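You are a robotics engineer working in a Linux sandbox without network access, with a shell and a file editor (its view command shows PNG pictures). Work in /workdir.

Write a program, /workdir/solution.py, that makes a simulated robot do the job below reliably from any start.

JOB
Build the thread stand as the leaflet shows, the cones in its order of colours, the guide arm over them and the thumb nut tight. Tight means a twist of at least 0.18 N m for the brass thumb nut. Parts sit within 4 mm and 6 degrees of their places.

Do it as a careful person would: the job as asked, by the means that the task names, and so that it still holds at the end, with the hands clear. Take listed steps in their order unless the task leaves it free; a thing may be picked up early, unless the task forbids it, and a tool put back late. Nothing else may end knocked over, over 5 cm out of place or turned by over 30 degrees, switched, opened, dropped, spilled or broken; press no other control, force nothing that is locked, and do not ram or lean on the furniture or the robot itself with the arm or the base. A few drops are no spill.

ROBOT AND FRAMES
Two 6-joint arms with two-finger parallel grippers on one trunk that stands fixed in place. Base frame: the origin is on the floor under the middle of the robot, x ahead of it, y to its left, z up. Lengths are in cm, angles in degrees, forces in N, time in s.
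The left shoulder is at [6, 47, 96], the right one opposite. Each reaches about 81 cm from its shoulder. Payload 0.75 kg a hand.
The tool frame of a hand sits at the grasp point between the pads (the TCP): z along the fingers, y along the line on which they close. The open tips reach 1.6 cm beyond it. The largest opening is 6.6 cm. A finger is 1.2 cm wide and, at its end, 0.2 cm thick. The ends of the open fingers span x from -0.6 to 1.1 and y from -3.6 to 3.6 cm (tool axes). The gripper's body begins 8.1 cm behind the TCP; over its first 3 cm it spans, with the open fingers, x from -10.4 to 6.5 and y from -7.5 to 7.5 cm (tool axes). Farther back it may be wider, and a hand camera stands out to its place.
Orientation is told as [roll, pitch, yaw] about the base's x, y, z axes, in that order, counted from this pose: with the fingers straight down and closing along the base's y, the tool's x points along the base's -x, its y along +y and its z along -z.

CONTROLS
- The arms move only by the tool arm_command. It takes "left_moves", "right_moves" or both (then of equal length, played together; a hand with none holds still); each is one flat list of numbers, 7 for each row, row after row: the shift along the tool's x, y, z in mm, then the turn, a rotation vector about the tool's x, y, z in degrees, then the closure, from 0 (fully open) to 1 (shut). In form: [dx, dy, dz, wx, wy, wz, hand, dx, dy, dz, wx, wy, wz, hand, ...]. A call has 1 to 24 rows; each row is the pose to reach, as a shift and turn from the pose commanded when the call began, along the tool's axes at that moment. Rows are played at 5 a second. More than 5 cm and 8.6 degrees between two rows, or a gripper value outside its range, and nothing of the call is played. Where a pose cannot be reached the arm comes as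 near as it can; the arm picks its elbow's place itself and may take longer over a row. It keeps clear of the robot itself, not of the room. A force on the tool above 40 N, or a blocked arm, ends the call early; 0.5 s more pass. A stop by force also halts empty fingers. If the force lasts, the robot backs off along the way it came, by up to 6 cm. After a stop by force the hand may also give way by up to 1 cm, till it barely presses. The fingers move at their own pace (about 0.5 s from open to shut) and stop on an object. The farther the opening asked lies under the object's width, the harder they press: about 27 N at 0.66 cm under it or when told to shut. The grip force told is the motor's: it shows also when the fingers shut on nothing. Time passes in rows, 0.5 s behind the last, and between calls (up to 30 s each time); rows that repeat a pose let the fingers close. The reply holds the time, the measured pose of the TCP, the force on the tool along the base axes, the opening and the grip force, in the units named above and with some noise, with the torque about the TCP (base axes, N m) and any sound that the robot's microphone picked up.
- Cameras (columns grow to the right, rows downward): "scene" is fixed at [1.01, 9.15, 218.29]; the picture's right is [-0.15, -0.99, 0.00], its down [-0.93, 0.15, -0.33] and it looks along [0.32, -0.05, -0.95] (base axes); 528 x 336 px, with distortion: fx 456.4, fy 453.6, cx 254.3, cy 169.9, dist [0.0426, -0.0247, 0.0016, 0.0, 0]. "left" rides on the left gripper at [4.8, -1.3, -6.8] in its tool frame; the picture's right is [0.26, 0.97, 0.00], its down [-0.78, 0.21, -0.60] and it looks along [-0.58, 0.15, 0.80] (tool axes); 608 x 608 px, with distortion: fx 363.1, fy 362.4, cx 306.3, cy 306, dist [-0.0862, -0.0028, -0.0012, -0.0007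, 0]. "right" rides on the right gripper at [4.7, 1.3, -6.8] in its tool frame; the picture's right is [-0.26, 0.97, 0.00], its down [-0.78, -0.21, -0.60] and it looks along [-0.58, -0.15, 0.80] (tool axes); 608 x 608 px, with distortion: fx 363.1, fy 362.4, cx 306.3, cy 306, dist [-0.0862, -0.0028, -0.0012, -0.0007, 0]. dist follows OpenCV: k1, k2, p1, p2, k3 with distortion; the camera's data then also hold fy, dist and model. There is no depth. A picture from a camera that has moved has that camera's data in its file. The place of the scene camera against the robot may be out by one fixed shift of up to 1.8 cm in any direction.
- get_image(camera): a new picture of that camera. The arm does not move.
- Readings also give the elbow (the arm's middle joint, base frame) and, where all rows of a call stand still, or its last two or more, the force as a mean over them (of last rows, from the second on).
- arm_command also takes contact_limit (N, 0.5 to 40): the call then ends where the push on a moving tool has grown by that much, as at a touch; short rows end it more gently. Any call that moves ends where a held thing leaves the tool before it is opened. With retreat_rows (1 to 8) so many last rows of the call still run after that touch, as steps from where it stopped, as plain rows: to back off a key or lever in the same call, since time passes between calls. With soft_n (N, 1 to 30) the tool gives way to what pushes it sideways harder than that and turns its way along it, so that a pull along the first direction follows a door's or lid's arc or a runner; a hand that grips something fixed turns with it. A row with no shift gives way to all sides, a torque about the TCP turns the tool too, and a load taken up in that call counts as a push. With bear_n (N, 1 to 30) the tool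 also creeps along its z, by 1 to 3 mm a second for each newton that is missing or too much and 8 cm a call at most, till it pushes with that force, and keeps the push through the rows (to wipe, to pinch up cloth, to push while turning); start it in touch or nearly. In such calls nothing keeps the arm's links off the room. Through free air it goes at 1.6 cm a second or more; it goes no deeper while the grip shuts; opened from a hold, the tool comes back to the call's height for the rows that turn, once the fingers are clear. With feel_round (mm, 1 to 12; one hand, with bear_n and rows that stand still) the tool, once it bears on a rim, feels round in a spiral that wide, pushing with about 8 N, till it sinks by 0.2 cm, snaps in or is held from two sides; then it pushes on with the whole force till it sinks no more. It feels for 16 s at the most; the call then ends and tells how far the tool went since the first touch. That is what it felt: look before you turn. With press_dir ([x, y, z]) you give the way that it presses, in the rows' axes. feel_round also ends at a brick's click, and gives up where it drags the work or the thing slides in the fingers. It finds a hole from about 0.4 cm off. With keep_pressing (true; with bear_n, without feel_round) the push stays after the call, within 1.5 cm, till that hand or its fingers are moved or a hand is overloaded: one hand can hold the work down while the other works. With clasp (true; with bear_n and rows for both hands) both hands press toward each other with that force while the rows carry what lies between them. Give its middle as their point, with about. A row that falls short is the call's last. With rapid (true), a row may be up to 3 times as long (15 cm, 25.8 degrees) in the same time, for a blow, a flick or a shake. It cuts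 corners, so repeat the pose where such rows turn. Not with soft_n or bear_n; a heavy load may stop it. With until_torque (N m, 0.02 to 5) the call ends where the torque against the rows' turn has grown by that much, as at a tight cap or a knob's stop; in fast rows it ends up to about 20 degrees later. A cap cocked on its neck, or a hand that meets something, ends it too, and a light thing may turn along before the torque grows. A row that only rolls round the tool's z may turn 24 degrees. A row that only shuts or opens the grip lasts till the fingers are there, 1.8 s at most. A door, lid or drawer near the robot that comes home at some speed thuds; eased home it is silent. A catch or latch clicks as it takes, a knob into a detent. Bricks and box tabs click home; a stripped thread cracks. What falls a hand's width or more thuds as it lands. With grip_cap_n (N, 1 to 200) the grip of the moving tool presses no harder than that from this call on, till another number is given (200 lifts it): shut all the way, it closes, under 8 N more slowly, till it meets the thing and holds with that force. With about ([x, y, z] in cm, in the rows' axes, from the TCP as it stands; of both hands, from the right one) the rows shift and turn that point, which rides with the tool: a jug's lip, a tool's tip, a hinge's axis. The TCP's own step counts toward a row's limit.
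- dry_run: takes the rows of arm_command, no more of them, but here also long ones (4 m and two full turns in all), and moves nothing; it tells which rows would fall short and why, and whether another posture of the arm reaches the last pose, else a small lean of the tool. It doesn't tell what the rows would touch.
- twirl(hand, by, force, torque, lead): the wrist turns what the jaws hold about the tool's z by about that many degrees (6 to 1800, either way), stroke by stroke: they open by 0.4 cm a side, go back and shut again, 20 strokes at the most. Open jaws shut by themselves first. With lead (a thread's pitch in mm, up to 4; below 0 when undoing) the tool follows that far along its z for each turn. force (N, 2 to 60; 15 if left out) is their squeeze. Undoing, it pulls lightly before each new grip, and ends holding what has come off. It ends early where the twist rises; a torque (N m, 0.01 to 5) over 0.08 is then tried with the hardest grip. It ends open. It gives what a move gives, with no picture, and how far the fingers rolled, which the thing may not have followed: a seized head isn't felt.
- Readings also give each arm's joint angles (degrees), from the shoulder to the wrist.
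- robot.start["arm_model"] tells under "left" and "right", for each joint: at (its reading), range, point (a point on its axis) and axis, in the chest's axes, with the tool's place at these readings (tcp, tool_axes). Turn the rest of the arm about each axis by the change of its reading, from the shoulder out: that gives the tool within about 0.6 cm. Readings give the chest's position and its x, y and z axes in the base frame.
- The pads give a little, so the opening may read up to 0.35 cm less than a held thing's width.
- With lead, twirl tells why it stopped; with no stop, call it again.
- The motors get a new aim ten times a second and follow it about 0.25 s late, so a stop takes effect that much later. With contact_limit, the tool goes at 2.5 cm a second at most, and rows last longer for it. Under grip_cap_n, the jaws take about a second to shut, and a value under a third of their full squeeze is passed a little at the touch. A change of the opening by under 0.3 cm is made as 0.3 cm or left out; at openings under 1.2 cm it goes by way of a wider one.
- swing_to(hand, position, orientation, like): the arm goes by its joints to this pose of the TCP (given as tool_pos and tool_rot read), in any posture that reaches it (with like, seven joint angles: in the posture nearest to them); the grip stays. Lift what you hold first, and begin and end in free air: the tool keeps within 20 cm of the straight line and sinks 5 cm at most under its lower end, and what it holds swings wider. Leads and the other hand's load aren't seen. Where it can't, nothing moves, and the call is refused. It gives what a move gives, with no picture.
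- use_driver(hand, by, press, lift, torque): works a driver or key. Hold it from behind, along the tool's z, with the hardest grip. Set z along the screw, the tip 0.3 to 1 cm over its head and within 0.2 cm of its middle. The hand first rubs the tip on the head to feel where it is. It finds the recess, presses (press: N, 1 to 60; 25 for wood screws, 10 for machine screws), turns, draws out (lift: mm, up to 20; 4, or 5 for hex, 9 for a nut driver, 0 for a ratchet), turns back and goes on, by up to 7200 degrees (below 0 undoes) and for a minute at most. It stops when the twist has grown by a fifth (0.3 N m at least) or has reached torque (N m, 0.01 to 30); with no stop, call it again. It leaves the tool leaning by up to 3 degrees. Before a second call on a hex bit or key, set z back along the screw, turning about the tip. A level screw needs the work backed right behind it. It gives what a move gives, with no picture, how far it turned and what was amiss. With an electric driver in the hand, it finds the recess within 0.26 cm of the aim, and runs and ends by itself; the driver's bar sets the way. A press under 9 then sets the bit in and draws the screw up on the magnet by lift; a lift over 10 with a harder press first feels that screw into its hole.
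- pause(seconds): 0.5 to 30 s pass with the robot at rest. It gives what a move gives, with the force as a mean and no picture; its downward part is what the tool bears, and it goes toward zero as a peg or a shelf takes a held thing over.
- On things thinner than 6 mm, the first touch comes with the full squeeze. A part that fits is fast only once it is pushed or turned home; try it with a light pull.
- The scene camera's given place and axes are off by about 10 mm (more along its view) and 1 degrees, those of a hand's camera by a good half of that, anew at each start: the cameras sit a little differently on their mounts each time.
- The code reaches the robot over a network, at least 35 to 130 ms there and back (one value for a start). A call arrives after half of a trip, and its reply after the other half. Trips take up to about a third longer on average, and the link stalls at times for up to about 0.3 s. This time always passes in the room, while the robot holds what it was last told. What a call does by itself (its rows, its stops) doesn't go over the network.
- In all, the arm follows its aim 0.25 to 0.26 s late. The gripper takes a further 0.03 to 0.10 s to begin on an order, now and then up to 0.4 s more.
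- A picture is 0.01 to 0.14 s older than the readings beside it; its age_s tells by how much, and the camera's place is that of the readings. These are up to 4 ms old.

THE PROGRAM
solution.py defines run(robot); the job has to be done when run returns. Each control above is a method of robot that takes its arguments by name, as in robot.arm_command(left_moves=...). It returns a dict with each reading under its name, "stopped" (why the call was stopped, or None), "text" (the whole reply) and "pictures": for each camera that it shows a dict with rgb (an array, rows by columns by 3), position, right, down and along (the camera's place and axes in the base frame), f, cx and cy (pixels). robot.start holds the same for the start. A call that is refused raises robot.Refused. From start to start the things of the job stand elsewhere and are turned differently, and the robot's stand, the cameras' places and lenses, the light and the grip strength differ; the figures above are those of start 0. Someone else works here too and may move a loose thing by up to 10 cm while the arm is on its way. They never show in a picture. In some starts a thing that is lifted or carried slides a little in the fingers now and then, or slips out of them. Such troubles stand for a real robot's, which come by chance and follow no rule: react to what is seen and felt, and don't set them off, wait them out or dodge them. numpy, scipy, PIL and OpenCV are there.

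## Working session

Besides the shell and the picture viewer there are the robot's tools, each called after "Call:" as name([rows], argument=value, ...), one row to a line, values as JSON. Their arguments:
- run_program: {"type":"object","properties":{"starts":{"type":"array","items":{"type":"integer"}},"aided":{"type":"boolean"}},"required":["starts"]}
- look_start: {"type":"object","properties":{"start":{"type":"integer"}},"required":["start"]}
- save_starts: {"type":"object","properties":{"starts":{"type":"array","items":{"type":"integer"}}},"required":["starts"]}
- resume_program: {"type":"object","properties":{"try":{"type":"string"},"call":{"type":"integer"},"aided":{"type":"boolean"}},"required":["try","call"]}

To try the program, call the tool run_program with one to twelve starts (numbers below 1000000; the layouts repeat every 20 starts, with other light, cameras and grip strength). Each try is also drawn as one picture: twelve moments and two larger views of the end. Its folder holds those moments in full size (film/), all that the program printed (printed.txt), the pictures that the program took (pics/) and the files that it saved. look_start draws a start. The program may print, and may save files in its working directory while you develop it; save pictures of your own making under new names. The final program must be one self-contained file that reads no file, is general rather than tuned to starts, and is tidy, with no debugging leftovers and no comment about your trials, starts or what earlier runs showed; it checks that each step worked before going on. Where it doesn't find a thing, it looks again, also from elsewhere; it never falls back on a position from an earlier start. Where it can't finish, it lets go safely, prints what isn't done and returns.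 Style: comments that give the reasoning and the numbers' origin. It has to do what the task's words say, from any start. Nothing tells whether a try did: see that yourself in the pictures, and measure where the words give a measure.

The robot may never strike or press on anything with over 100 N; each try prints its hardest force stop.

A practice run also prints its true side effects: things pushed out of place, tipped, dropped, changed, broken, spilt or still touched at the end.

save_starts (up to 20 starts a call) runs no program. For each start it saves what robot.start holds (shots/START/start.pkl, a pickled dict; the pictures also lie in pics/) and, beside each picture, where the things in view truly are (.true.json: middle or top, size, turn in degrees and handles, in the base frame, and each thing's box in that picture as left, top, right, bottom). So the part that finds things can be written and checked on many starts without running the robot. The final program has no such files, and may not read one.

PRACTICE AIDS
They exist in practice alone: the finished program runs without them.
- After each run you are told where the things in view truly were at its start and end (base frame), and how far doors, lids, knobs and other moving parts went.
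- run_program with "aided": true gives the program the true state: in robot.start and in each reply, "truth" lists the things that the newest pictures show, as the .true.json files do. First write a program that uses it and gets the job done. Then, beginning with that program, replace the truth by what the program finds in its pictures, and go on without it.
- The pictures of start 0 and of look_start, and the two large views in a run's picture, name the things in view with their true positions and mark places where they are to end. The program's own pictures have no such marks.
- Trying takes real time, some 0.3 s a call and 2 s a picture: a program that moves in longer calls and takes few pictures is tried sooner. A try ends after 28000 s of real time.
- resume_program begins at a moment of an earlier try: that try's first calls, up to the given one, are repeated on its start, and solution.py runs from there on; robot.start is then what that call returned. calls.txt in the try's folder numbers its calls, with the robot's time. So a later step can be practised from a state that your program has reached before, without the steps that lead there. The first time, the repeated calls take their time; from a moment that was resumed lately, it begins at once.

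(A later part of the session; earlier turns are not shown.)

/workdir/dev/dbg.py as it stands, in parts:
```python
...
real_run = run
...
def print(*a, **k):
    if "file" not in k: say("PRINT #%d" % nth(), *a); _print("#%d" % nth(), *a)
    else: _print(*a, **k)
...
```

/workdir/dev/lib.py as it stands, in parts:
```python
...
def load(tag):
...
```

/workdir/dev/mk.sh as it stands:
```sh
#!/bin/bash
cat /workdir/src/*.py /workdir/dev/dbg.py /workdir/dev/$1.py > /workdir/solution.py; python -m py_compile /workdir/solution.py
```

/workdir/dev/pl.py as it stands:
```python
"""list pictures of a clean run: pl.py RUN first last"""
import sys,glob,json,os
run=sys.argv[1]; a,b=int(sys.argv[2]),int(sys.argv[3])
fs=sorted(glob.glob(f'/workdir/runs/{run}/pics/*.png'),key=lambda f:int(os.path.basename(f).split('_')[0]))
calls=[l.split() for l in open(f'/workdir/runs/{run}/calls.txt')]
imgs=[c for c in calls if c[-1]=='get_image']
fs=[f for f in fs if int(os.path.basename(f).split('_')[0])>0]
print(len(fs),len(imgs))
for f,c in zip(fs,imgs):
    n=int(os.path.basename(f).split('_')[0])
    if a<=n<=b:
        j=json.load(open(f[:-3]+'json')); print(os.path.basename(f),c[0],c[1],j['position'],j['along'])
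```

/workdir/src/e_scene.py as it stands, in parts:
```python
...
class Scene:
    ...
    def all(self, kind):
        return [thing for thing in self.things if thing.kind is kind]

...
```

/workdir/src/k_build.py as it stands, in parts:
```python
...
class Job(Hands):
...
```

View /workdir/v/a.png

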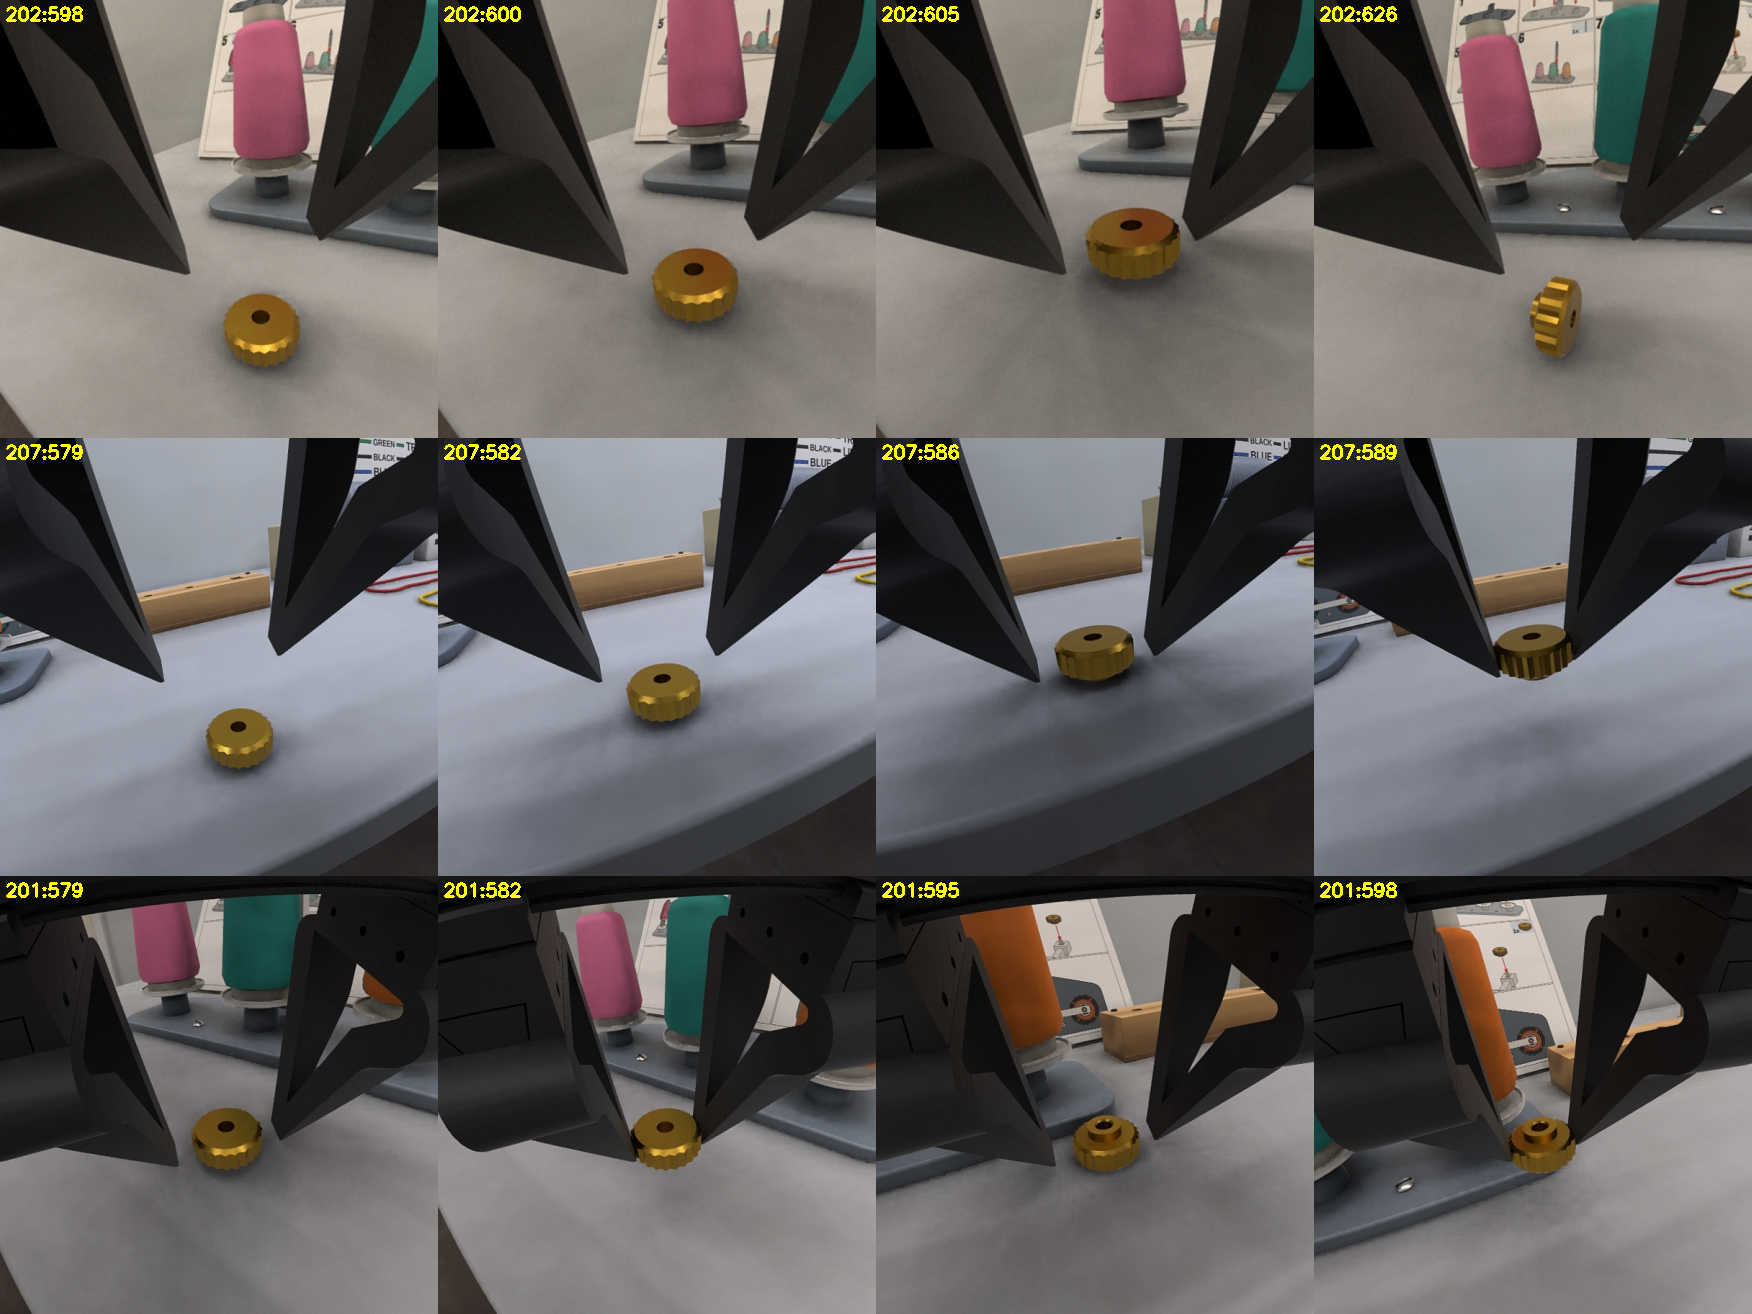

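```bash
cd /workdir; for d in runs/028_* runs/030_*; do echo "$(basename $d) $(grep -A40 'TAKE.*thum' $d/dbg.txt | tail -41 | grep -E '^TAKE|held|open . 0.0' | head -4 | sed -E 's/ sd .*//; s/o[0-9]+[lr][+-][0-9./]+//g; s/grip \[.*//; s/t[0-9]+ F.*\] w/w/; s/#[0-9]+//' | tr -s ' ' | tr '\n' '|' | cut -c1-220)"; done
```

```text
028_start100 TAKE thum9 [46.14 -9.79 0.01] right tilt 50 heading 55 | open r 0.0 w2.63 g32| held [0.42 0.01 0.91] pitch 50.5 roll -0.3| held [0.4 0. 0.95] pitch 50.9 roll -0.3|
028_start103 TAKE thum8 [50.95 17.7 -0.01] left tilt 50 heading -46 | open l 0.0 w2.69 g28| held [ 0.3 -0. 0.97] pitch 49.8 roll 0.4| held [ 0.31 -0.01 0.95] pitch 50.2 roll 0.4|
028_start105 TAKE thum10 [34.83 -3.23 0.01] left tilt 20 heading -60 | open l 0.0 w2.69 g20| held [ 0.41 -0.01 0.86] pitch 20.7 roll 0.4| held [ 0.42 -0.01 0.83] pitch 20.8 roll 0.4|
028_start106 TAKE thum12 [ 43.14 -37.24 -0.01] right tilt 50 heading 15 | open r 0.0 w2.67 g22| held [0.29 0.01 0.94] pitch 50.9 roll -0.3| held [0.28 0. 0.96] pitch 51.1 roll -0.2|
028_start112 TAKE thum8 [42.31 -1.38 0.01] left tilt 43 heading 9 | open l 0.0 w2.62 g34| held [ 0.29 -0. 1.03] pitch 42.1 roll 0.0| held [ 0.27 -0. 1.09] pitch 42.3 roll 0.1|
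028_start114 TAKE thum13 [33.46 -5.13 0. ] left tilt 20 heading -62 | open l 0.0 w2.70 g23| held [ 0.5 -0.01 1.08] pitch 21.1 roll 0.4| held [ 0.5 -0.02 1.06] pitch 21.1 roll 0.6|
028_start115 TAKE thum13 [ 35.65 -29.49 -0. ] right tilt 28 heading -69 | open r 0.0 w2.64 g24| held [0.38 0.01 0.87] pitch 28.4 roll -0.6| held [ 0.36 -0. 0.94] pitch 28.2 roll -0.6|
028_start116 TAKE thum7 [33.89 -3.71 0. ] left tilt 28 heading -61 | open l 0.0 w2.66 g33| held [ 0.43 -0.01 0.86] pitch 28.4 roll 0.1| held [ 0.44 -0.02 0.85] pitch 28.3 roll 0.1|
028_start118 TAKE thum9 [34.92 -4.38 0.01] right tilt 28 heading 31 | open r 0.0 w2.67 g33| held [0.39 0. 0.97] pitch 28.4 roll -0.1| held [0.35 0. 1.02] pitch 28.5 roll -0.1|
028_start119 TAKE thum13 [ 36.06 -21.16 0. ] right tilt 50 heading 41 | open r 0.0 w2.66 g32| held [0.35 0.01 0.99] pitch 50.0 roll -0.1| held [0.31 0.01 1.06] pitch 50.1 roll -0.1|
030_start109 TAKE thum10 [29.43 8.64 0.01] right tilt 36 heading 92 | open r 0.0 w2.67 g33| held [0.37 0.01 0.98] pitch 35.9 roll -0.1| held [0.35 0.01 1.01] pitch 35.9 roll -0.0|
030_start117 TAKE thum8 [32.97 -8.58 0. ] left tilt 28 heading -64 | open l 0.0 w2.64 g32| held [ 0.32 -0.01 0.91] pitch 27.7 roll 0.2| held [ 0.48 -0.03 1.05] pitch 28.2 roll 0.3|
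030_start121 TAKE thum13 [33.6 -9.97 -0. ] right tilt 20 heading 53 | open r 0.0 w2.68 g33| held [0.38 0.01 0.83] pitch 20.6 roll -0.1| held [0.39 0.01 0.81] pitch 20.7 roll -0.2|
030_start122 TAKE thum10 [37.14 0.17 0.01] right tilt 28 heading 44 | open r 0.0 w2.61 g33| held [0.48 0. 1.09] pitch 28.6 roll 0.1| held [0.5 0.01 1.07] pitch 28.7 roll 0.0|
030_start124 TAKE thum13 [31.04 -5.87 0. ] left tilt 36 heading -90 | open l 0.0 w2.68 g33| held [ 0.38 -0.01 0.92] pitch 35.6 roll 0.1| held [ 0.36 -0.01 0.96] pitch 35.5 roll 0.0|
030_start127 
030_start128 TAKE thum10 [33.94 -6.13 0. ] right tilt 28 heading 18 | open r 0.0 w2.63 g33| held [0.27 0.01 0.91] pitch 28.4 roll 0.0| held [0.26 0.01 0.93] pitch 28.3 roll -0.1|
030_start130 TAKE thum11 [ 59.02 -21.78 -0.01] right tilt 28 heading 63 | open r 0.0 w2.68 g33| held [0.3 0.01 0.87] pitch 28.1 roll -0.2| held [0.27 0. 0.91] pitch 28.2 roll -0.2|
030_start133 TAKE thum8 [32.29 -1.48 0. ] left tilt 36 heading -37 | open l 0.0 w2.66 g32| held [ 0.45 -0.01 0.94] pitch 36.0 roll 0.3| held [ 0.46 -0.01 0.89] pitch 36.3 roll 0.5|
030_start51 TAKE thum7 [ 30.94 -29.98 -0. ] right tilt 28 heading 72 | open r 0.0 w2.69 g29| held [0.41 0.01 0.87] pitch 28.8 roll -0.1| held [0.38 0. 0.91] pitch 28.7 roll -0.0|
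```

```bash
cd /workdir; for d in runs/028_* runs/030_*; do echo "$(basename $d): $(awk '/^TAKE/{n=$3; first=1} /held #/{match($0,/\[[^]]*\] pitch -?[0-9.]+/); s=substr($0,RSTART,RLENGTH); gsub(/[][]/,"",s); split(s,a," "); if(!first){d=sqrt((a[1]-x)^2+(a[3]-z)^2); dp=a[5]-p; if(d>0.2||dp>4||dp<-4) printf "%s(%.2f,%.2f,%.0f) ", n, a[1]-x,a[3]-z,dp} else {d=sqrt((a[1]-0.33)^2+(a[3]-1.0)^2); if (d>0.35) printf "%s[lift %.2f,%.2f] ", n, a[1]-0.33,a[3]-1.0}; first=0; x=a[1];z=a[3];p=a[5]}' $d/dbg.txt)"; done
```

```text
028_start100: dish4(-0.08,0.20,1) dish3(-0.18,0.35,-1) mast17(0.21,-0.36,-2) 
028_start103: cone2[lift -0.38,-0.09] 
028_start105: guid13(0.87,0.15,1) guid13(-0.78,-0.30,-0) thum10(-0.11,-0.06,7) 
028_start106: dish9[lift -0.29,0.20] dish4(0.19,-0.37,-3) 
028_start112: mast17[lift -0.33,0.15] mast17(-0.07,0.21,3) 
028_start114: dish4(-0.12,0.25,1) dish6[lift 0.04,0.56] 
028_start115: dish3[lift -0.18,0.35] 
028_start116: 
028_start118: 
028_start119: dish3[lift 0.00,0.38] 
030_start109: dish6(0.12,-0.28,-1) dish6(-0.10,0.20,0) 
030_start117: dish11(-0.16,0.31,0) dish3(0.20,-0.33,1) thum8(0.16,0.14,0) 
030_start121: slee9(0.19,0.03,-25) 
030_start122: dish5(-0.14,0.38,1) 
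030_start124: dish3[lift -0.17,0.31] 
030_start127: dish6[lift -0.31,0.26] 
030_start128: dish4(-0.16,0.42,1) 
030_start130: dish10[lift -0.21,0.41] 
030_start133: 
030_start51: 
```

```bash
cd /workdir/dev; cat > m10.py <<'E'
def main(robot):
    """The job without the tightening."""
    Job.tighten = lambda job: setattr(job, "tight", True)
    globals()["SPARE_TRIES"] = 3
    real_run(robot)
E
./mk.sh m10; cd ..; python dev/pl.py 032_start203 500 700 | awk '{print $1,$2,$3,$4,$5,$6}' | tr '\n' ';' | cut -c1-3500
```

```text
321 321    ;501_right.png 455 653.8 [53.45, -5.46, 103.34];502_left.png 456 653.9 [33.84, 18.11, 87.52];506_right.png 460 658.5 [53.54, -5.42, 102.79];507_left.png 461 658.6 [33.8, 18.15, 87.57];512_right.png 465 663.1 [53.54, -5.32, 103.39];513_left.png 466 663.2 [33.79, 18.15, 87.62];515_right.png 468 666.3 [53.49, -5.34, 101.97];516_left.png 469 666.4 [33.79, 18.12, 87.66];518_right.png 471 669.5 [53.52, -5.36, 98.64];519_left.png 472 669.6 [33.79, 18.12, 87.69];522_right.png 475 674.3 [53.36, -5.42, 104.92];523_left.png 476 674.4 [33.77, 18.1, 87.74];528_right.png 481 686.5 [48.43, -48.59, 82.08];530_right.png 483 688.6 [48.4, -48.77, 80.02];533_right.png 486 691.8 [48.17, -48.69, 77.66];540_right.png 492 701.7 [32.38, -35.66, 91.09];544_right.png 496 708.4 [48.83, -48.69, 81.88];546_right.png 498 710.3 [48.68, -48.72, 79.76];548_right.png 500 712.5 [48.71, -48.69, 77.66];551_right.png 503 716.1 [49.0, -48.66, 80.57];554_right.png 506 723.6 [53.79, -13.72, 102.99];555_left.png 507 723.7 [39.15, 6.87, 107.7];558_right.png 510 728.4 [53.53, -13.69, 101.33];559_left.png 511 728.4 [39.15, 6.89, 107.8];561_right.png 513 732.2 [53.63, -13.68, 99.89];562_left.png 514 732.3 [39.13, 6.88, 107.86];567_right.png 518 737.6 [53.83, -13.78, 100.15];568_left.png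 519 737.7 [39.11, 6.91, 107.92];570_right.png 521 742.0 [53.8, -13.76, 98.92];571_left.png 522 742.1 [39.1, 6.91, 108.0];573_right.png 524 745.6 [53.86, -13.7, 97.91];574_left.png 525 745.7 [39.09, 6.91, 108.05];577_right.png 528 751.5 [53.74, -13.66, 102.57];578_left.png 529 751.6 [39.08, 6.93, 108.12];586_left.png 537 765.2 [44.59, 24.11, 80.81];588_left.png 539 767.8 [44.71, 24.02, 78.67];592_left.png 543 771.9 [44.76, 24.16, 77.01];595_left.png 546 775.8 [44.73, 24.28, 79.8];604_left.png 552 784.4 [53.22, 5.36, 101.67];605_right.png 553 784.5 [52.22, -15.5, 105.62];609_left.png 557 789.0 [53.18, 5.28, 100.26];610_right.png 558 789.1 [52.2, -15.49, 105.68];612_left.png 560 791.3 [53.25, 5.33, 100.32];613_right.png 561 791.4 [52.2, -15.5, 105.72];615_left.png 563 794.3 [53.48, 5.17, 99.64];616_right.png 564 794.4 [52.2, -15.5, 105.79];618_left.png 566 801.0 [53.69, 5.14, 99.6];619_right.png 567 801.1 [52.18, -15.5, 105.87];623_left.png 571 807.0 [53.69, 5.16, 100.68];624_right.png 572 807.1 [41.17, -12.44, 107.58];628_left.png 576 811.8 [53.31, 5.15, 100.31];629_right.png 577 811.9 [41.08, -12.45, 107.61];631_left.png 579 814.8 [53.59, 5.1, 99.53];632_right.png 580 814.9 [41.05, -12.46, 107.65];635_left.png 582 821.5 [53.71, 4.92, 99.49];636_right.png 583 821.6 [41.01, -12.46, 107.75];641_left.png 588 827.2 [53.35, 5.22, 100.01];642_right.png 589 827.3 [40.97, -12.49, 107.83];646_left.png 593 831.5 [53.2, 5.33, 99.92];647_right.png 594 831.5 [40.96, -12.49, 107.91];649_left.png 596 834.5 [53.22, 5.29, 98.87];650_right.png 597 834.6 [40.95, -12.49, 107.96];652_left.png 599 837.2 [53.28, 5.22, 98.92];653_right.png 600 837.3 [40.95, -12.51, 107.97];656_left.png 603 841.9 [53.4, 5.19, 102.26];657_right.png 604 842.0 [40.92, -12.53, 108.04];661_right.png 608 849.5 [52.88,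 -4.92, 103.4];680_right.png 626 878.3 [55.61, -7.58, 99.67];688_right.png 634 890.5 [55.66, -7.57, 99.63];696_right.png 642 902.9 [55.6, -7.64, 99.5];
```

Call:
run_program(starts=[201,202,203,207], aided=true)

```text
start 201: the program ran to its end; ended at 776 s after 575 calls; force stops 0; side effects: none; picture: runs/033_start201/film.png
truly, at the start (base frame, cm): spindle middle [50.0, -25.0, 79.3], turned -90.0 degrees; cone dish middle [30.1, 15.9, 74.8], turned -172.0 degrees; tapered sleeve middle [27.2, 24.7, 75.6], turned -106.0 degrees; overlock cone middle [41.7, 26.7, 79.0], turned -18.0 degrees; spindle middle [50.0, -29.5, 79.3], turned -90.0 degrees; cone dish middle [39.1, 14.1, 74.8], turned -161.0 degrees; tapered sleeve middle [29.7, 4.7, 75.6], turned -28.0 degrees; overlock cone middle [62.7, 27.4, 79.0], turned 112.0 degrees; spindle middle [50.0, -34.0, 79.3], turned -90.0 degrees; cone dish middle [37.5, -0.3, 74.8], turned -108.0 degrees; tapered sleeve middle [46.8, 13.4, 75.6], turned -64.0 degrees; overlock cone middle [33.7, 24.3, 79.0], turned -96.0 degrees; square mast middle [50.0, -39.5, 85.6], turned -90.0 degrees; thread guide arm middle [40.6, -32.5, 74.9], turned -102.0 degrees; brass thumb nut middle [33.4, -10.1, 74.7], turned 111.0 degrees; thread stand leaflet middle [64.5, -7.1, 87.3], turned -89.0 degrees
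truly, at the end (base frame, cm): cone dish middle [44.5, -5.0, 78.0], turned 163.0 degrees; overlock cone middle [44.5, 4.7, 82.5], turned -36.0 degrees; cone dish middle [44.5, 4.5, 78.0], turned -164.0 degrees; overlock cone middle [44.3, -5.1, 82.5], turned 81.0 degrees; cone dish middle [44.5, -14.5, 78.0], turned -73.0 degrees; overlock cone middle [44.6, -14.3, 82.5], turned -127.0 degrees; square mast middle [50.4, -5.0, 86.0], turned -90.0 degrees; thread guide arm middle [47.5, -5.0, 94.8], turned -90.0 degrees; brass thumb nut middle [50.2, -5.0, 97.1], turned 100.0 degrees
truly, parts that move: light switch rocker turns from -7 (shut) to 7 (open) degrees: 7 at the start, 7 to 7 on the way, 7 at the end
#235 the sleeve isn't where it was
#574 the thread stand is built

start 202: the program ran to its end; ended at 784 s after 583 calls; force stops 0; side effects: none; picture: runs/033_start202/film.png
truly, at the start (base frame, cm): spindle middle [55.0, -25.0, 79.3], turned -90.0 degrees; cone dish middle [35.6, 16.0, 74.8], turned -105.0 degrees; tapered sleeve middle [37.7, 8.3, 75.6], turned 40.0 degrees; overlock cone middle [51.6, 27.2, 79.0], turned -91.0 degrees; spindle middle [55.0, -29.5, 79.3], turned -90.0 degrees; cone dish middle [45.8, 11.8, 74.8], turned 36.0 degrees; tapered sleeve middle [42.7, -2.4, 75.6], turned -169.0 degrees; overlock cone middle [65.9, 26.5, 79.0], turned -68.0 degrees; spindle middle [55.0, -34.0, 79.3], turned -90.0 degrees; cone dish middle [55.1, 14.7, 74.8], turned -84.0 degrees; tapered sleeve middle [35.4, -19.3, 75.6], turned -134.0 degrees; overlock cone middle [42.1, 26.3, 79.0], turned -7.0 degrees; square mast middle [55.0, -39.5, 85.6], turned -90.0 degrees; thread guide arm middle [44.9, -27.7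, 74.9], turned -84.0 degrees; brass thumb nut middle [37.1, 0.1, 74.7], turned -61.0 degrees
truly, at the end (base frame, cm): cone dish middle [49.6, -14.5, 78.0], turned -146.0 degrees; overlock cone middle [49.4, 4.4, 82.5], turned -112.0 degrees; cone dish middle [49.6, -5.0, 78.0], turned 39.0 degrees; overlock cone middle [49.7, -5.0, 82.5], turned -99.0 degrees; cone dish middle [49.5, 4.5, 78.0], turned -95.0 degrees; overlock cone middle [49.6, -14.4, 82.5], turned -32.0 degrees; square mast middle [55.4, -5.0, 86.0], turned -90.0 degrees; thread guide arm middle [52.5, -5.0, 94.8], turned -90.0 degrees; brass thumb nut middle [55.2, -5.0, 97.1], turned -65.0 degrees
#580 the thread stand is built

start 203: the program ran to its end; ended at 811 s after 577 calls; force stops 0; side effects: none; picture: runs/033_start203/film.png
truly, at the start (base frame, cm): spindle middle [60.0, -20.0, 79.3], turned -90.0 degrees; cone dish middle [37.1, 10.9, 74.8], turned 164.0 degrees; tapered sleeve middle [46.4, 5.0, 75.6], turned -175.0 degrees; overlock cone middle [54.6, 36.5, 79.0], turned -105.0 degrees; spindle middle [60.0, -24.5, 79.3], turned -90.0 degrees; cone dish middle [43.6, 20.8, 74.8], turned 179.0 degrees; tapered sleeve middle [38.1, 0.0, 75.6], turned -109.0 degrees; overlock cone middle [76.9, 24.5, 79.0], turned 128.0 degrees; spindle middle [60.0, -29.0, 79.3], turned -90.0 degrees; cone dish middle [66.5, 20.4, 74.8], turned -73.0 degrees; tapered sleeve middle [46.2, -4.0, 75.6], turned 45.0 degrees; overlock cone middle [41.5, 30.8, 79.0], turned 89.0 degrees; square mast middle [60.0, -34.5, 85.6], turned -90.0 degrees; thread guide arm middle [48.4, -34.2, 74.9], turned -73.0 degrees; brass thumb nut middle [51.1, 17.7, 74.7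], turned -170.0 degrees
truly, at the end (base frame, cm): cone dish middle [54.6, -9.5, 78.0], turned 140.0 degrees; overlock cone middle [54.6, 9.7, 82.5], turned -131.0 degrees; cone dish middle [54.6, 9.5, 78.0], turned 173.0 degrees; overlock cone middle [54.6, 0.0, 82.5], turned 126.0 degrees; cone dish middle [54.6, 0.0, 78.0], turned -96.0 degrees; overlock cone middle [54.7, -9.4, 82.5], turned 88.0 degrees; square mast middle [60.4, 0.0, 86.0], turned -90.0 degrees; thread guide arm middle [57.5, 0.0, 94.8], turned -90.0 degrees; brass thumb nut middle [60.2, 0.0, 97.1], turned -170.0 degrees
#575 the thread stand is built

start 207: the program ran to its end; ended at 820 s after 569 calls; force stops 0; side effects: none; picture: runs/033_start207/film.png
truly, at the start (base frame, cm): spindle middle [50.0, -25.0, 79.3], turned -90.0 degrees; cone dish middle [40.7, 25.6, 74.8], turned 0.0 degrees; tapered sleeve middle [33.4, 9.5, 75.6], turned -97.0 degrees; overlock cone middle [65.4, 26.2, 79.0], turned -110.0 degrees; spindle middle [50.0, -29.5, 79.3], turned -90.0 degrees; cone dish middle [42.3, 15.4, 74.8], turned -21.0 degrees; tapered sleeve middle [32.6, -14.4, 75.6], turned 167.0 degrees; overlock cone middle [51.6, 26.8, 79.0], turned -92.0 degrees; spindle middle [50.0, -34.0, 79.3], turned -90.0 degrees; cone dish middle [50.9, 15.5, 74.8], turned -90.0 degrees; tapered sleeve middle [32.5, -5.3, 75.6], turned -111.0 degrees; overlock cone middle [32.1, 20.8, 79.0], turned -104.0 degrees; square mast middle [50.0, -39.5, 85.6], turned -90.0 degrees; thread guide arm middle [39.7, -29.8, 74.9], turned -80.0 degrees; brass thumb nut middle [29.6, -31.4, 74.7], turned -159.0 degrees; thread stand leaflet middle [64.7, -1.0, 87.3],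 turned -90.0 degrees
truly, at the end (base frame, cm): cone dish middle [44.5, -14.5, 78.0], turned -58.0 degrees; overlock cone middle [44.6, 4.5, 82.5], turned -124.0 degrees; cone dish middle [44.6, 4.4, 78.0], turned -25.0 degrees; overlock cone middle [44.3, -5.0, 82.5], turned -121.0 degrees; cone dish middle [44.5, -5.1, 78.0], turned -133.0 degrees; overlock cone middle [44.5, -14.6, 82.5], turned -105.0 degrees; square mast middle [50.4, -5.0, 86.0], turned -90.0 degrees; thread guide arm middle [47.5, -5.0, 94.8], turned -90.0 degrees; brass thumb nut middle [50.2, -5.0, 97.1], turned -113.0 degrees
truly, parts that move: light switch rocker turns from -7 (shut) to 7 (open) degrees: 7 at the start, 7 to 7 on the way, 7 at the end
#568 the thread stand is built
```

```bash
cd /workdir; cat > dev/slide.py <<'E'
"""pairs of own-camera pictures (after lift / at the seat) of a clean run"""
import sys,glob,json,os,cv2,numpy as np
def pairs(run):
    fs=sorted(glob.glob(f'/workdir/runs/{run}/pics/*.png'),key=lambda f:int(os.path.basename(f).split('_')[0]))
    fs=[f for f in fs if int(os.path.basename(f).split('_')[0])>0]
    calls=[l.split() for l in open(f'/workdir/runs/{run}/calls.txt')]
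    idx=[i for i,c in enumerate(calls) if c[-1]=='get_image']
    P=[(i,f,json.load(open(f[:-3]+'json'))) for i,f in zip(idx,fs)]
    side=lambda f:f.split('_')[-1]
    out=[]
    for k in range(3,len(P)-1):
        i,f,j=P[k]; i0,f0,j0=P[k-1]
        if side(f)!=side(f0) or side(P[k-2][1])!=side(f) or side(P[k-3][1])!=side(f): continue
        d=np.array(j['position'])-j0['position']; d0=np.array(j0['position'])-P[k-2][2]['position']
        if np.linalg.norm(d[:2])<1 and 2<d[2]<8 and d0[2]<-0.8 and j0['position'][2]<102 and all(c[-1]=='arm_command' for c in calls[i0+1:i]):
            if side(P[k+1][1])==side(f): out.append((f,P[k+1][1]))
    return out
if __name__=='__main__':
    ims=[]
    for run in sys.argv[1:]:
        for a,b in pairs(run):
            A,B=(cv2.imread(x)[::-1,::-1][170:470,170:440] for x in (a,b))
            im=cv2.resize(np.hstack([A,B]),None,fx=.66,fy=.66,interpolation=cv2.INTER_AREA); im[:,-2:]=255
            for y in range(20,198,30): im[y,::3]=(0,255,255)
            cv2.putText(im,run[-3:]+':'+os.path.basename(a)[:3],(5,14),0,0.45,(0,255,255),1); ims.append(im)
    while len(ims)%5: ims.append(0*ims[0])
    cv2.imwrite('/workdir/v/a.png',np.vstack([np.hstack(ims[i:i+5]) for i in range(0,len(ims),5)]))
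E
python dev/slide.py 032_start201 032_start207
```

```text
(no output)
```

View /workdir/v/a.png

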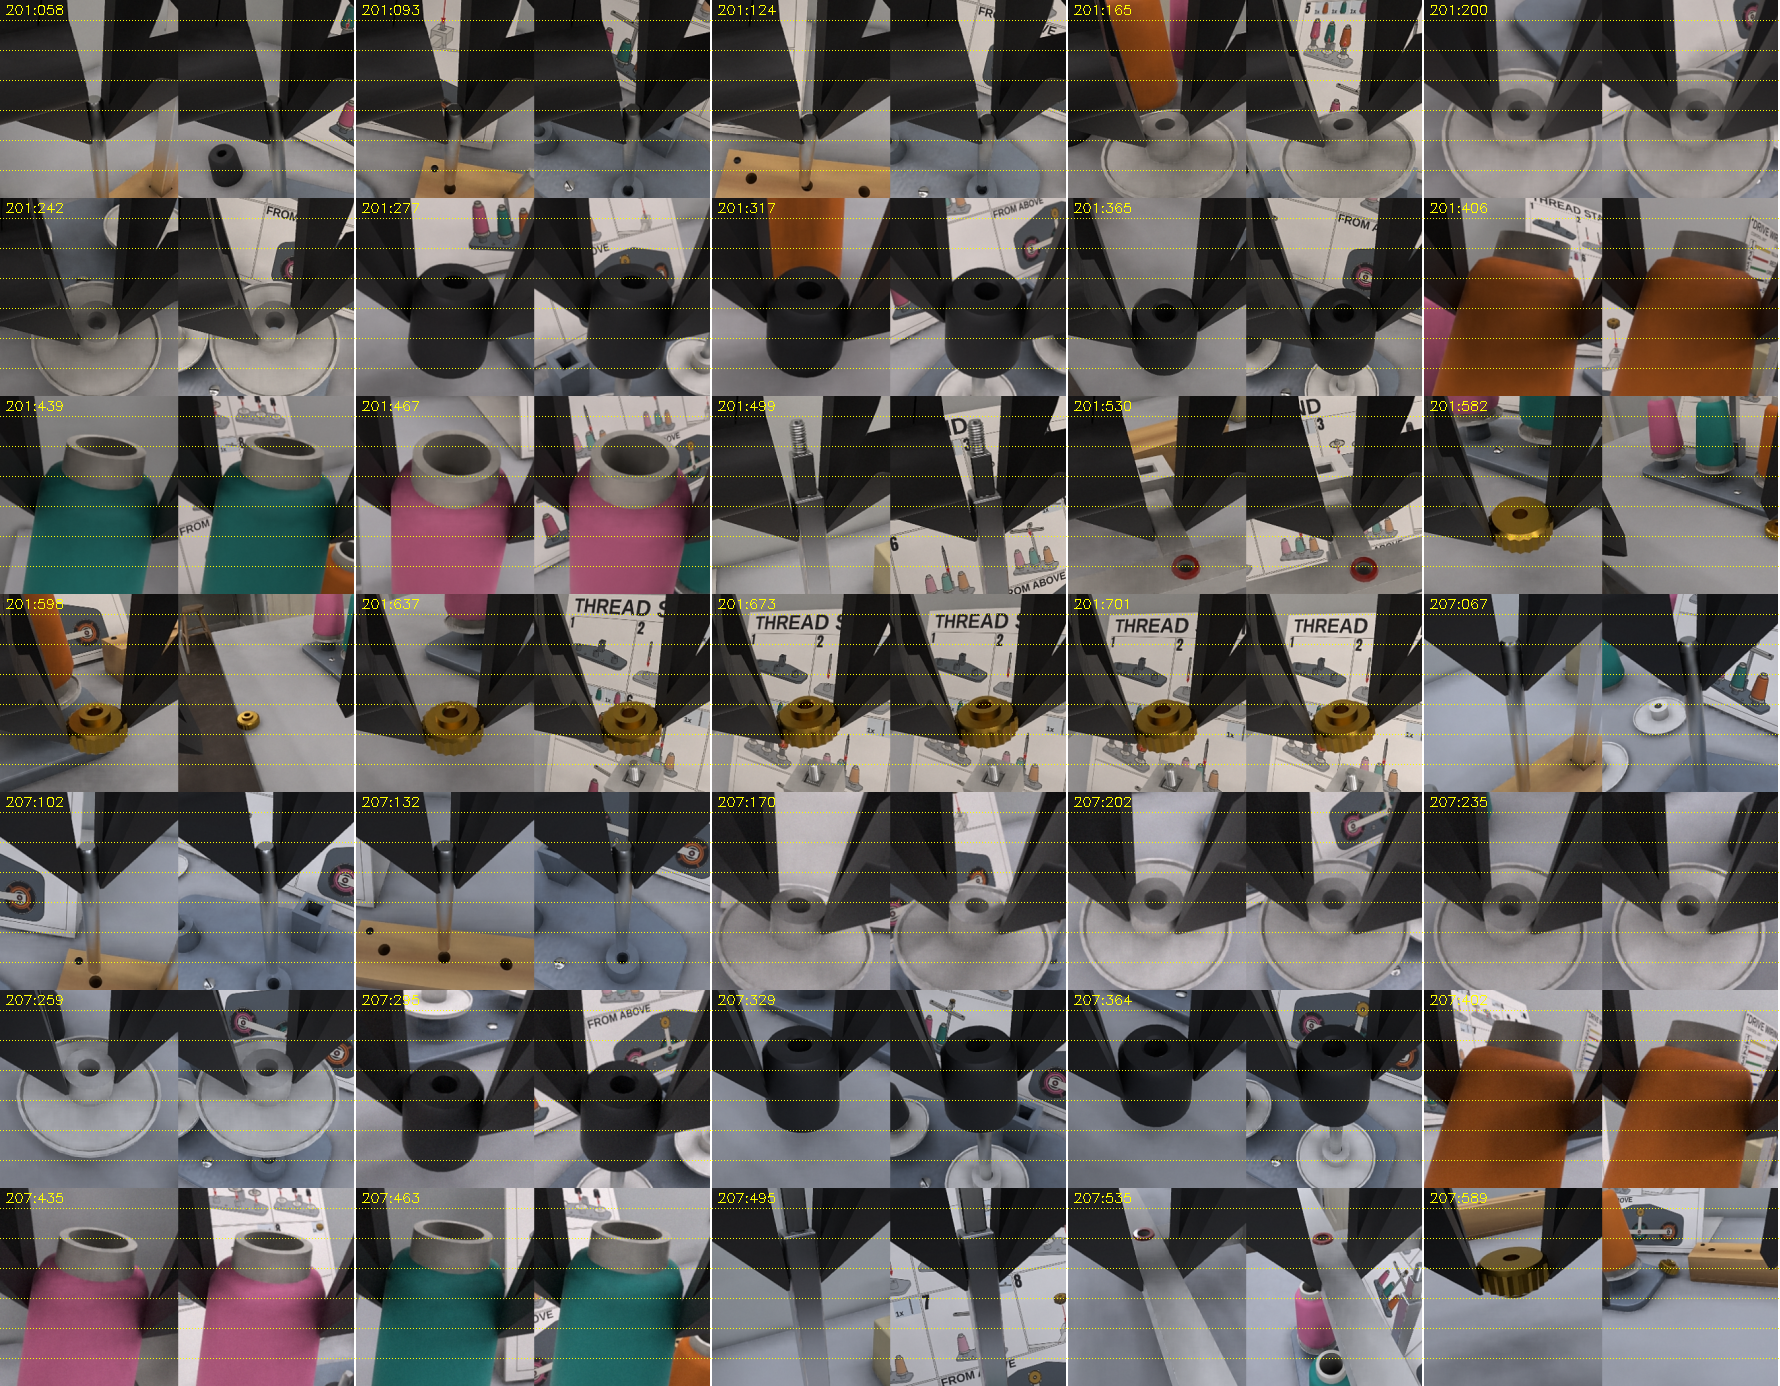

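```bash
cd /workdir; for s in 201 202 207; do grep -A16 'TAKE.*thum' runs/033_start$s/dbg.txt | cut -c1-170; done; python - <<'E'
import sys; sys.path.insert(0,'/workdir/dev')
import slide,os
for s in (201,202,207): print([os.path.basename(a) for a,b in slide.pairs(f'033_start{s}')][-2:])
E
```

```text
TAKE #537 thum10 [33.65 -9.94 -0.01] right tilt 20 heading 53 grip [0.  0.  1.1] cost 0.4 cpu 266
   #538 swing r [ 52.  25. 111.   4.  24.   3.] miss [ 0.06 -0.29 -0.16 -0.66 -0.09  1.01]
   #539 open r 4.2 t732 F[0.9, 2.7, 1.8] M[-0.16, 0.11, 0.05] w4.29 g0
    o233 r 
   #541 line r z3.8 miss [ 0.01 -0.16 -0.37] [-0.55  0.24 -0.09] t734 F[0.0, 1.3, 4.0] M[-0.18, 0.13, 0.01] w4.29 g0
    o234 r 
   #543 line r z2.1 miss [0.13 0.02 0.03] [-0.18 -0.11  0.06] t736 F[0.6, -1.3, 3.3] M[-0.15, 0.16, 0.0] w4.29 g0
    o235 r 
   #545 open r 0.0 t738 F[-2.1, -3.6, 4.6] M[0.08, -0.01, -0.03] w2.69 g30
   #546 line r z5.1 miss [-0.15 -0.06  0.13] [-0.21  0.38 -0.16] t739 F[2.7, 4.9, -6.1] M[0.16, -0.11, 0.0] w2.69 g30
   held #547 o235r+0.73/2/0.5 o236r+0.72/4/0.6 [0.24 0.   0.92] pitch 20.2 roll -0.1 sd [0.05 0.02 0.07]
PUT #547 [50.56 -4.83 22.42] heading 43 cost 0.7 watcher True
   #548 swing r [ 52.  21. 111.   3.  28.   4.] miss [-0.02  0.19  0.71 -0.34 -0.57  0.41]
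   #549 swing r [42. 12. 56.  3. 92.  3.] miss [ 0.21 -0.02  0.92 -0.11 -0.55 -0.07]
   #550 swing r [42. 41. 40.  3. 79.  3.] miss [-0.04 -0.09  0.47 -0.07  0.33  0.17]
   held #552 o237r+0.70/2/0.3 o238l+0.70/2/0.7 [ 0.22 -0.    0.96] pitch 20.2 roll -0.1 sd [0.04 0.02 0.05]
  LINEUP #552 [-0. -0.  0.]
TAKE #544 thum10 [37.12  0.28  0.01] right tilt 28 heading 44 grip [0.  0.  1.1] cost 0.7 cpu 258
   #545 swing r [ 61.  38.  90. -19.  24.  25.] miss [-0.03 -0.12  0.03 -0.35 -0.43  0.44]
   #546 open r 4.2 t741 F[0.5, -1.2, 1.8] M[0.17, 0.01, 0.0] w4.29 g0
    o240 r 
   #548 line r z3.8 miss [-0.05 -0.16 -0.18] [-0.47  0.17  0.04] t743 F[-0.8, -1.2, 2.5] M[-0.19, 0.08, -0.07] w4.29 g0
    o241 r 
   #550 line r z2.1 miss [-0.07 -0.03 -0.14] [-0.29  0.21  0.13] t745 F[-1.1, -3.0, 3.8] M[-0.19, 0.07, -0.08] w4.29 g0
    o242 r 
   #552 open r 0.0 t747 F[-3.3, -6.8, 3.1] M[0.16, -0.09, 0.1] w2.61 g33
   #553 line r z5.3 miss [ 0.03 -0.19  0.02] [-0.42 -0.03 -0.29] t748 F[3.8, 6.9, -5.3] M[0.18, -0.07, 0.05] w2.61 g33
   held #554 o242r+0.73/3/0.6 o243r+0.73/5/0.6 [0.45 0.01 1.02] pitch 28.7 roll 0.0 sd [0.04 0.02 0.06]
PUT #554 [55.26 -4.94 22.43] heading 40 cost 0.9 watcher True
   #555 swing r [ 61.  24. 114. -29.  14.  37.] miss [-0.    0.34 -0.69  0.15  0.5   0.05]
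   #556 swing r [46.  3. 85. -1. 48.  1.] miss [ 0.19  0.04  0.7  -0.68 -0.68  0.52]
   #557 swing r [42. 21. 55. -3. 72. -4.] miss [-0.09 -0.11  0.66  0.31 -0.41 -0.23]
   #558 swing r [42. 43. 38. -3. 67. -4.] miss [-0.16  0.09  0.32  0.23  0.39 -0.24]
   held #560 o244r+0.71/3/0.7 o245l-0.00/0/0.0 [0.46 0.02 0.99] pitch 29.0 roll -0.1 sd [0.04 0.02 0.05]
TAKE #532 thum8 [ 29.89 -31.13   0.  ] right tilt 28 heading -4 grip [0.  0.  1.1] cost 0.8 cpu 264
   #533 swing r [ 48.   8. 148. -77.  25. 124.] miss [-0.05 -0.04 -0.01  0.26 -0.38 -0.45]
   #534 open r 4.2 t776 F[1.1, 1.5, -3.6] M[0.16, 0.09, 0.05] w4.29 g0
    o236 r 
   #536 line r z3.8 miss [-0.02 -0.11 -0.04] [-0.18  0.09 -0.09] t778 F[0.7, 0.1, 3.0] M[-0.09, -0.1, -0.06] w4.29 g0
    o237 r 
   #538 line r z2.1 miss [ 0.2   0.04 -0.  ] [ 0.01 -0.36  0.01] t780 F[-3.3, -3.6, 4.0] M[0.1, 0.15, 0.0] w4.29 g0
   #539 line r z2.1 miss [ 0.08 -0.01  0.03] [-0.   -0.27 -0.21] t781 F[-3.5, -2.5, 5.1] M[0.03, 0.11, -0.01] w4.29 g0
    o238 r 
   #541 open r 0.0 t783 F[-3.4, -3.9, 5.2] M[-0.01, 0.1, 0.07] w2.67 g33
   #542 line r z5.1 miss [ 0.09 -0.12 -0.08] [-0.41 -0.01 -0.21] t784 F[3.7, 3.7, -5.2] M[0.07, 0.05, 0.03] w2.67 g33
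   held #543 o238r+0.72/3/0.6 o239r+0.72/4/0.5 [0.27 0.01 0.96] pitch 27.6 roll 0.2 sd [0.05 0.02 0.06]
PUT #543 [50.57 -4.83 22.44] heading 43 cost 0.4 watcher True
   #544 swing r [ 46.  12.  84. -30.  67.  45.] miss [-0.27  0.31  0.26  0.03 -0.14  0.22]
   #545 swing r [43. 34. 54. -1. 66. -0.] miss [ 0.12  0.07  0.49 -0.29 -0.49  0.15]
   held #547 o240r+0.71/2/0.4 o241l+0.76/2/1.0 [0.24 0.01 1.02] pitch 27.5 roll 0.2 sd [0.04 0.02 0.04]
  LINEUP #547 [-0. -0.  0.]
['534_right.png', '597_right.png']
['550_right.png', '605_right.png']
['548_right.png', '594_right.png']
```

```bash
cd /workdir; ls; ls runs | tail -30; wc -l src/*.py; cat dev/mk.sh
```

```text
__pycache__
dev
layouts.txt
pics
runs
shots
solution.py
src
start0
v
030_start109
030_start117
030_start121
030_start122
030_start124
030_start127
030_start128
030_start130
030_start133
030_start51
031_start141
031_start144
031_start145
031_start147
031_start149
031_start152
032_start200
032_start201
032_start202
032_start203
032_start204
032_start205
032_start206
032_start207
032_start208
032_start209
033_start201
033_start202
033_start203
033_start207
   214 src/a_geometry.py
   216 src/b_shapes.py
   217 src/c_vision.py
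   187 src/d_belief.py
   337 src/e_scene.py
   200 src/f_arm.py
   158 src/g_room.py
   134 src/h_plan.py
   328 src/i_job.py
   150 src/j_nut.py
   426 src/k_build.py
  2567 total
#!/bin/bash
cat /workdir/src/*.py /workdir/dev/dbg.py /workdir/dev/$1.py > /workdir/solution.py; python -m py_compile /workdir/solution.py
```

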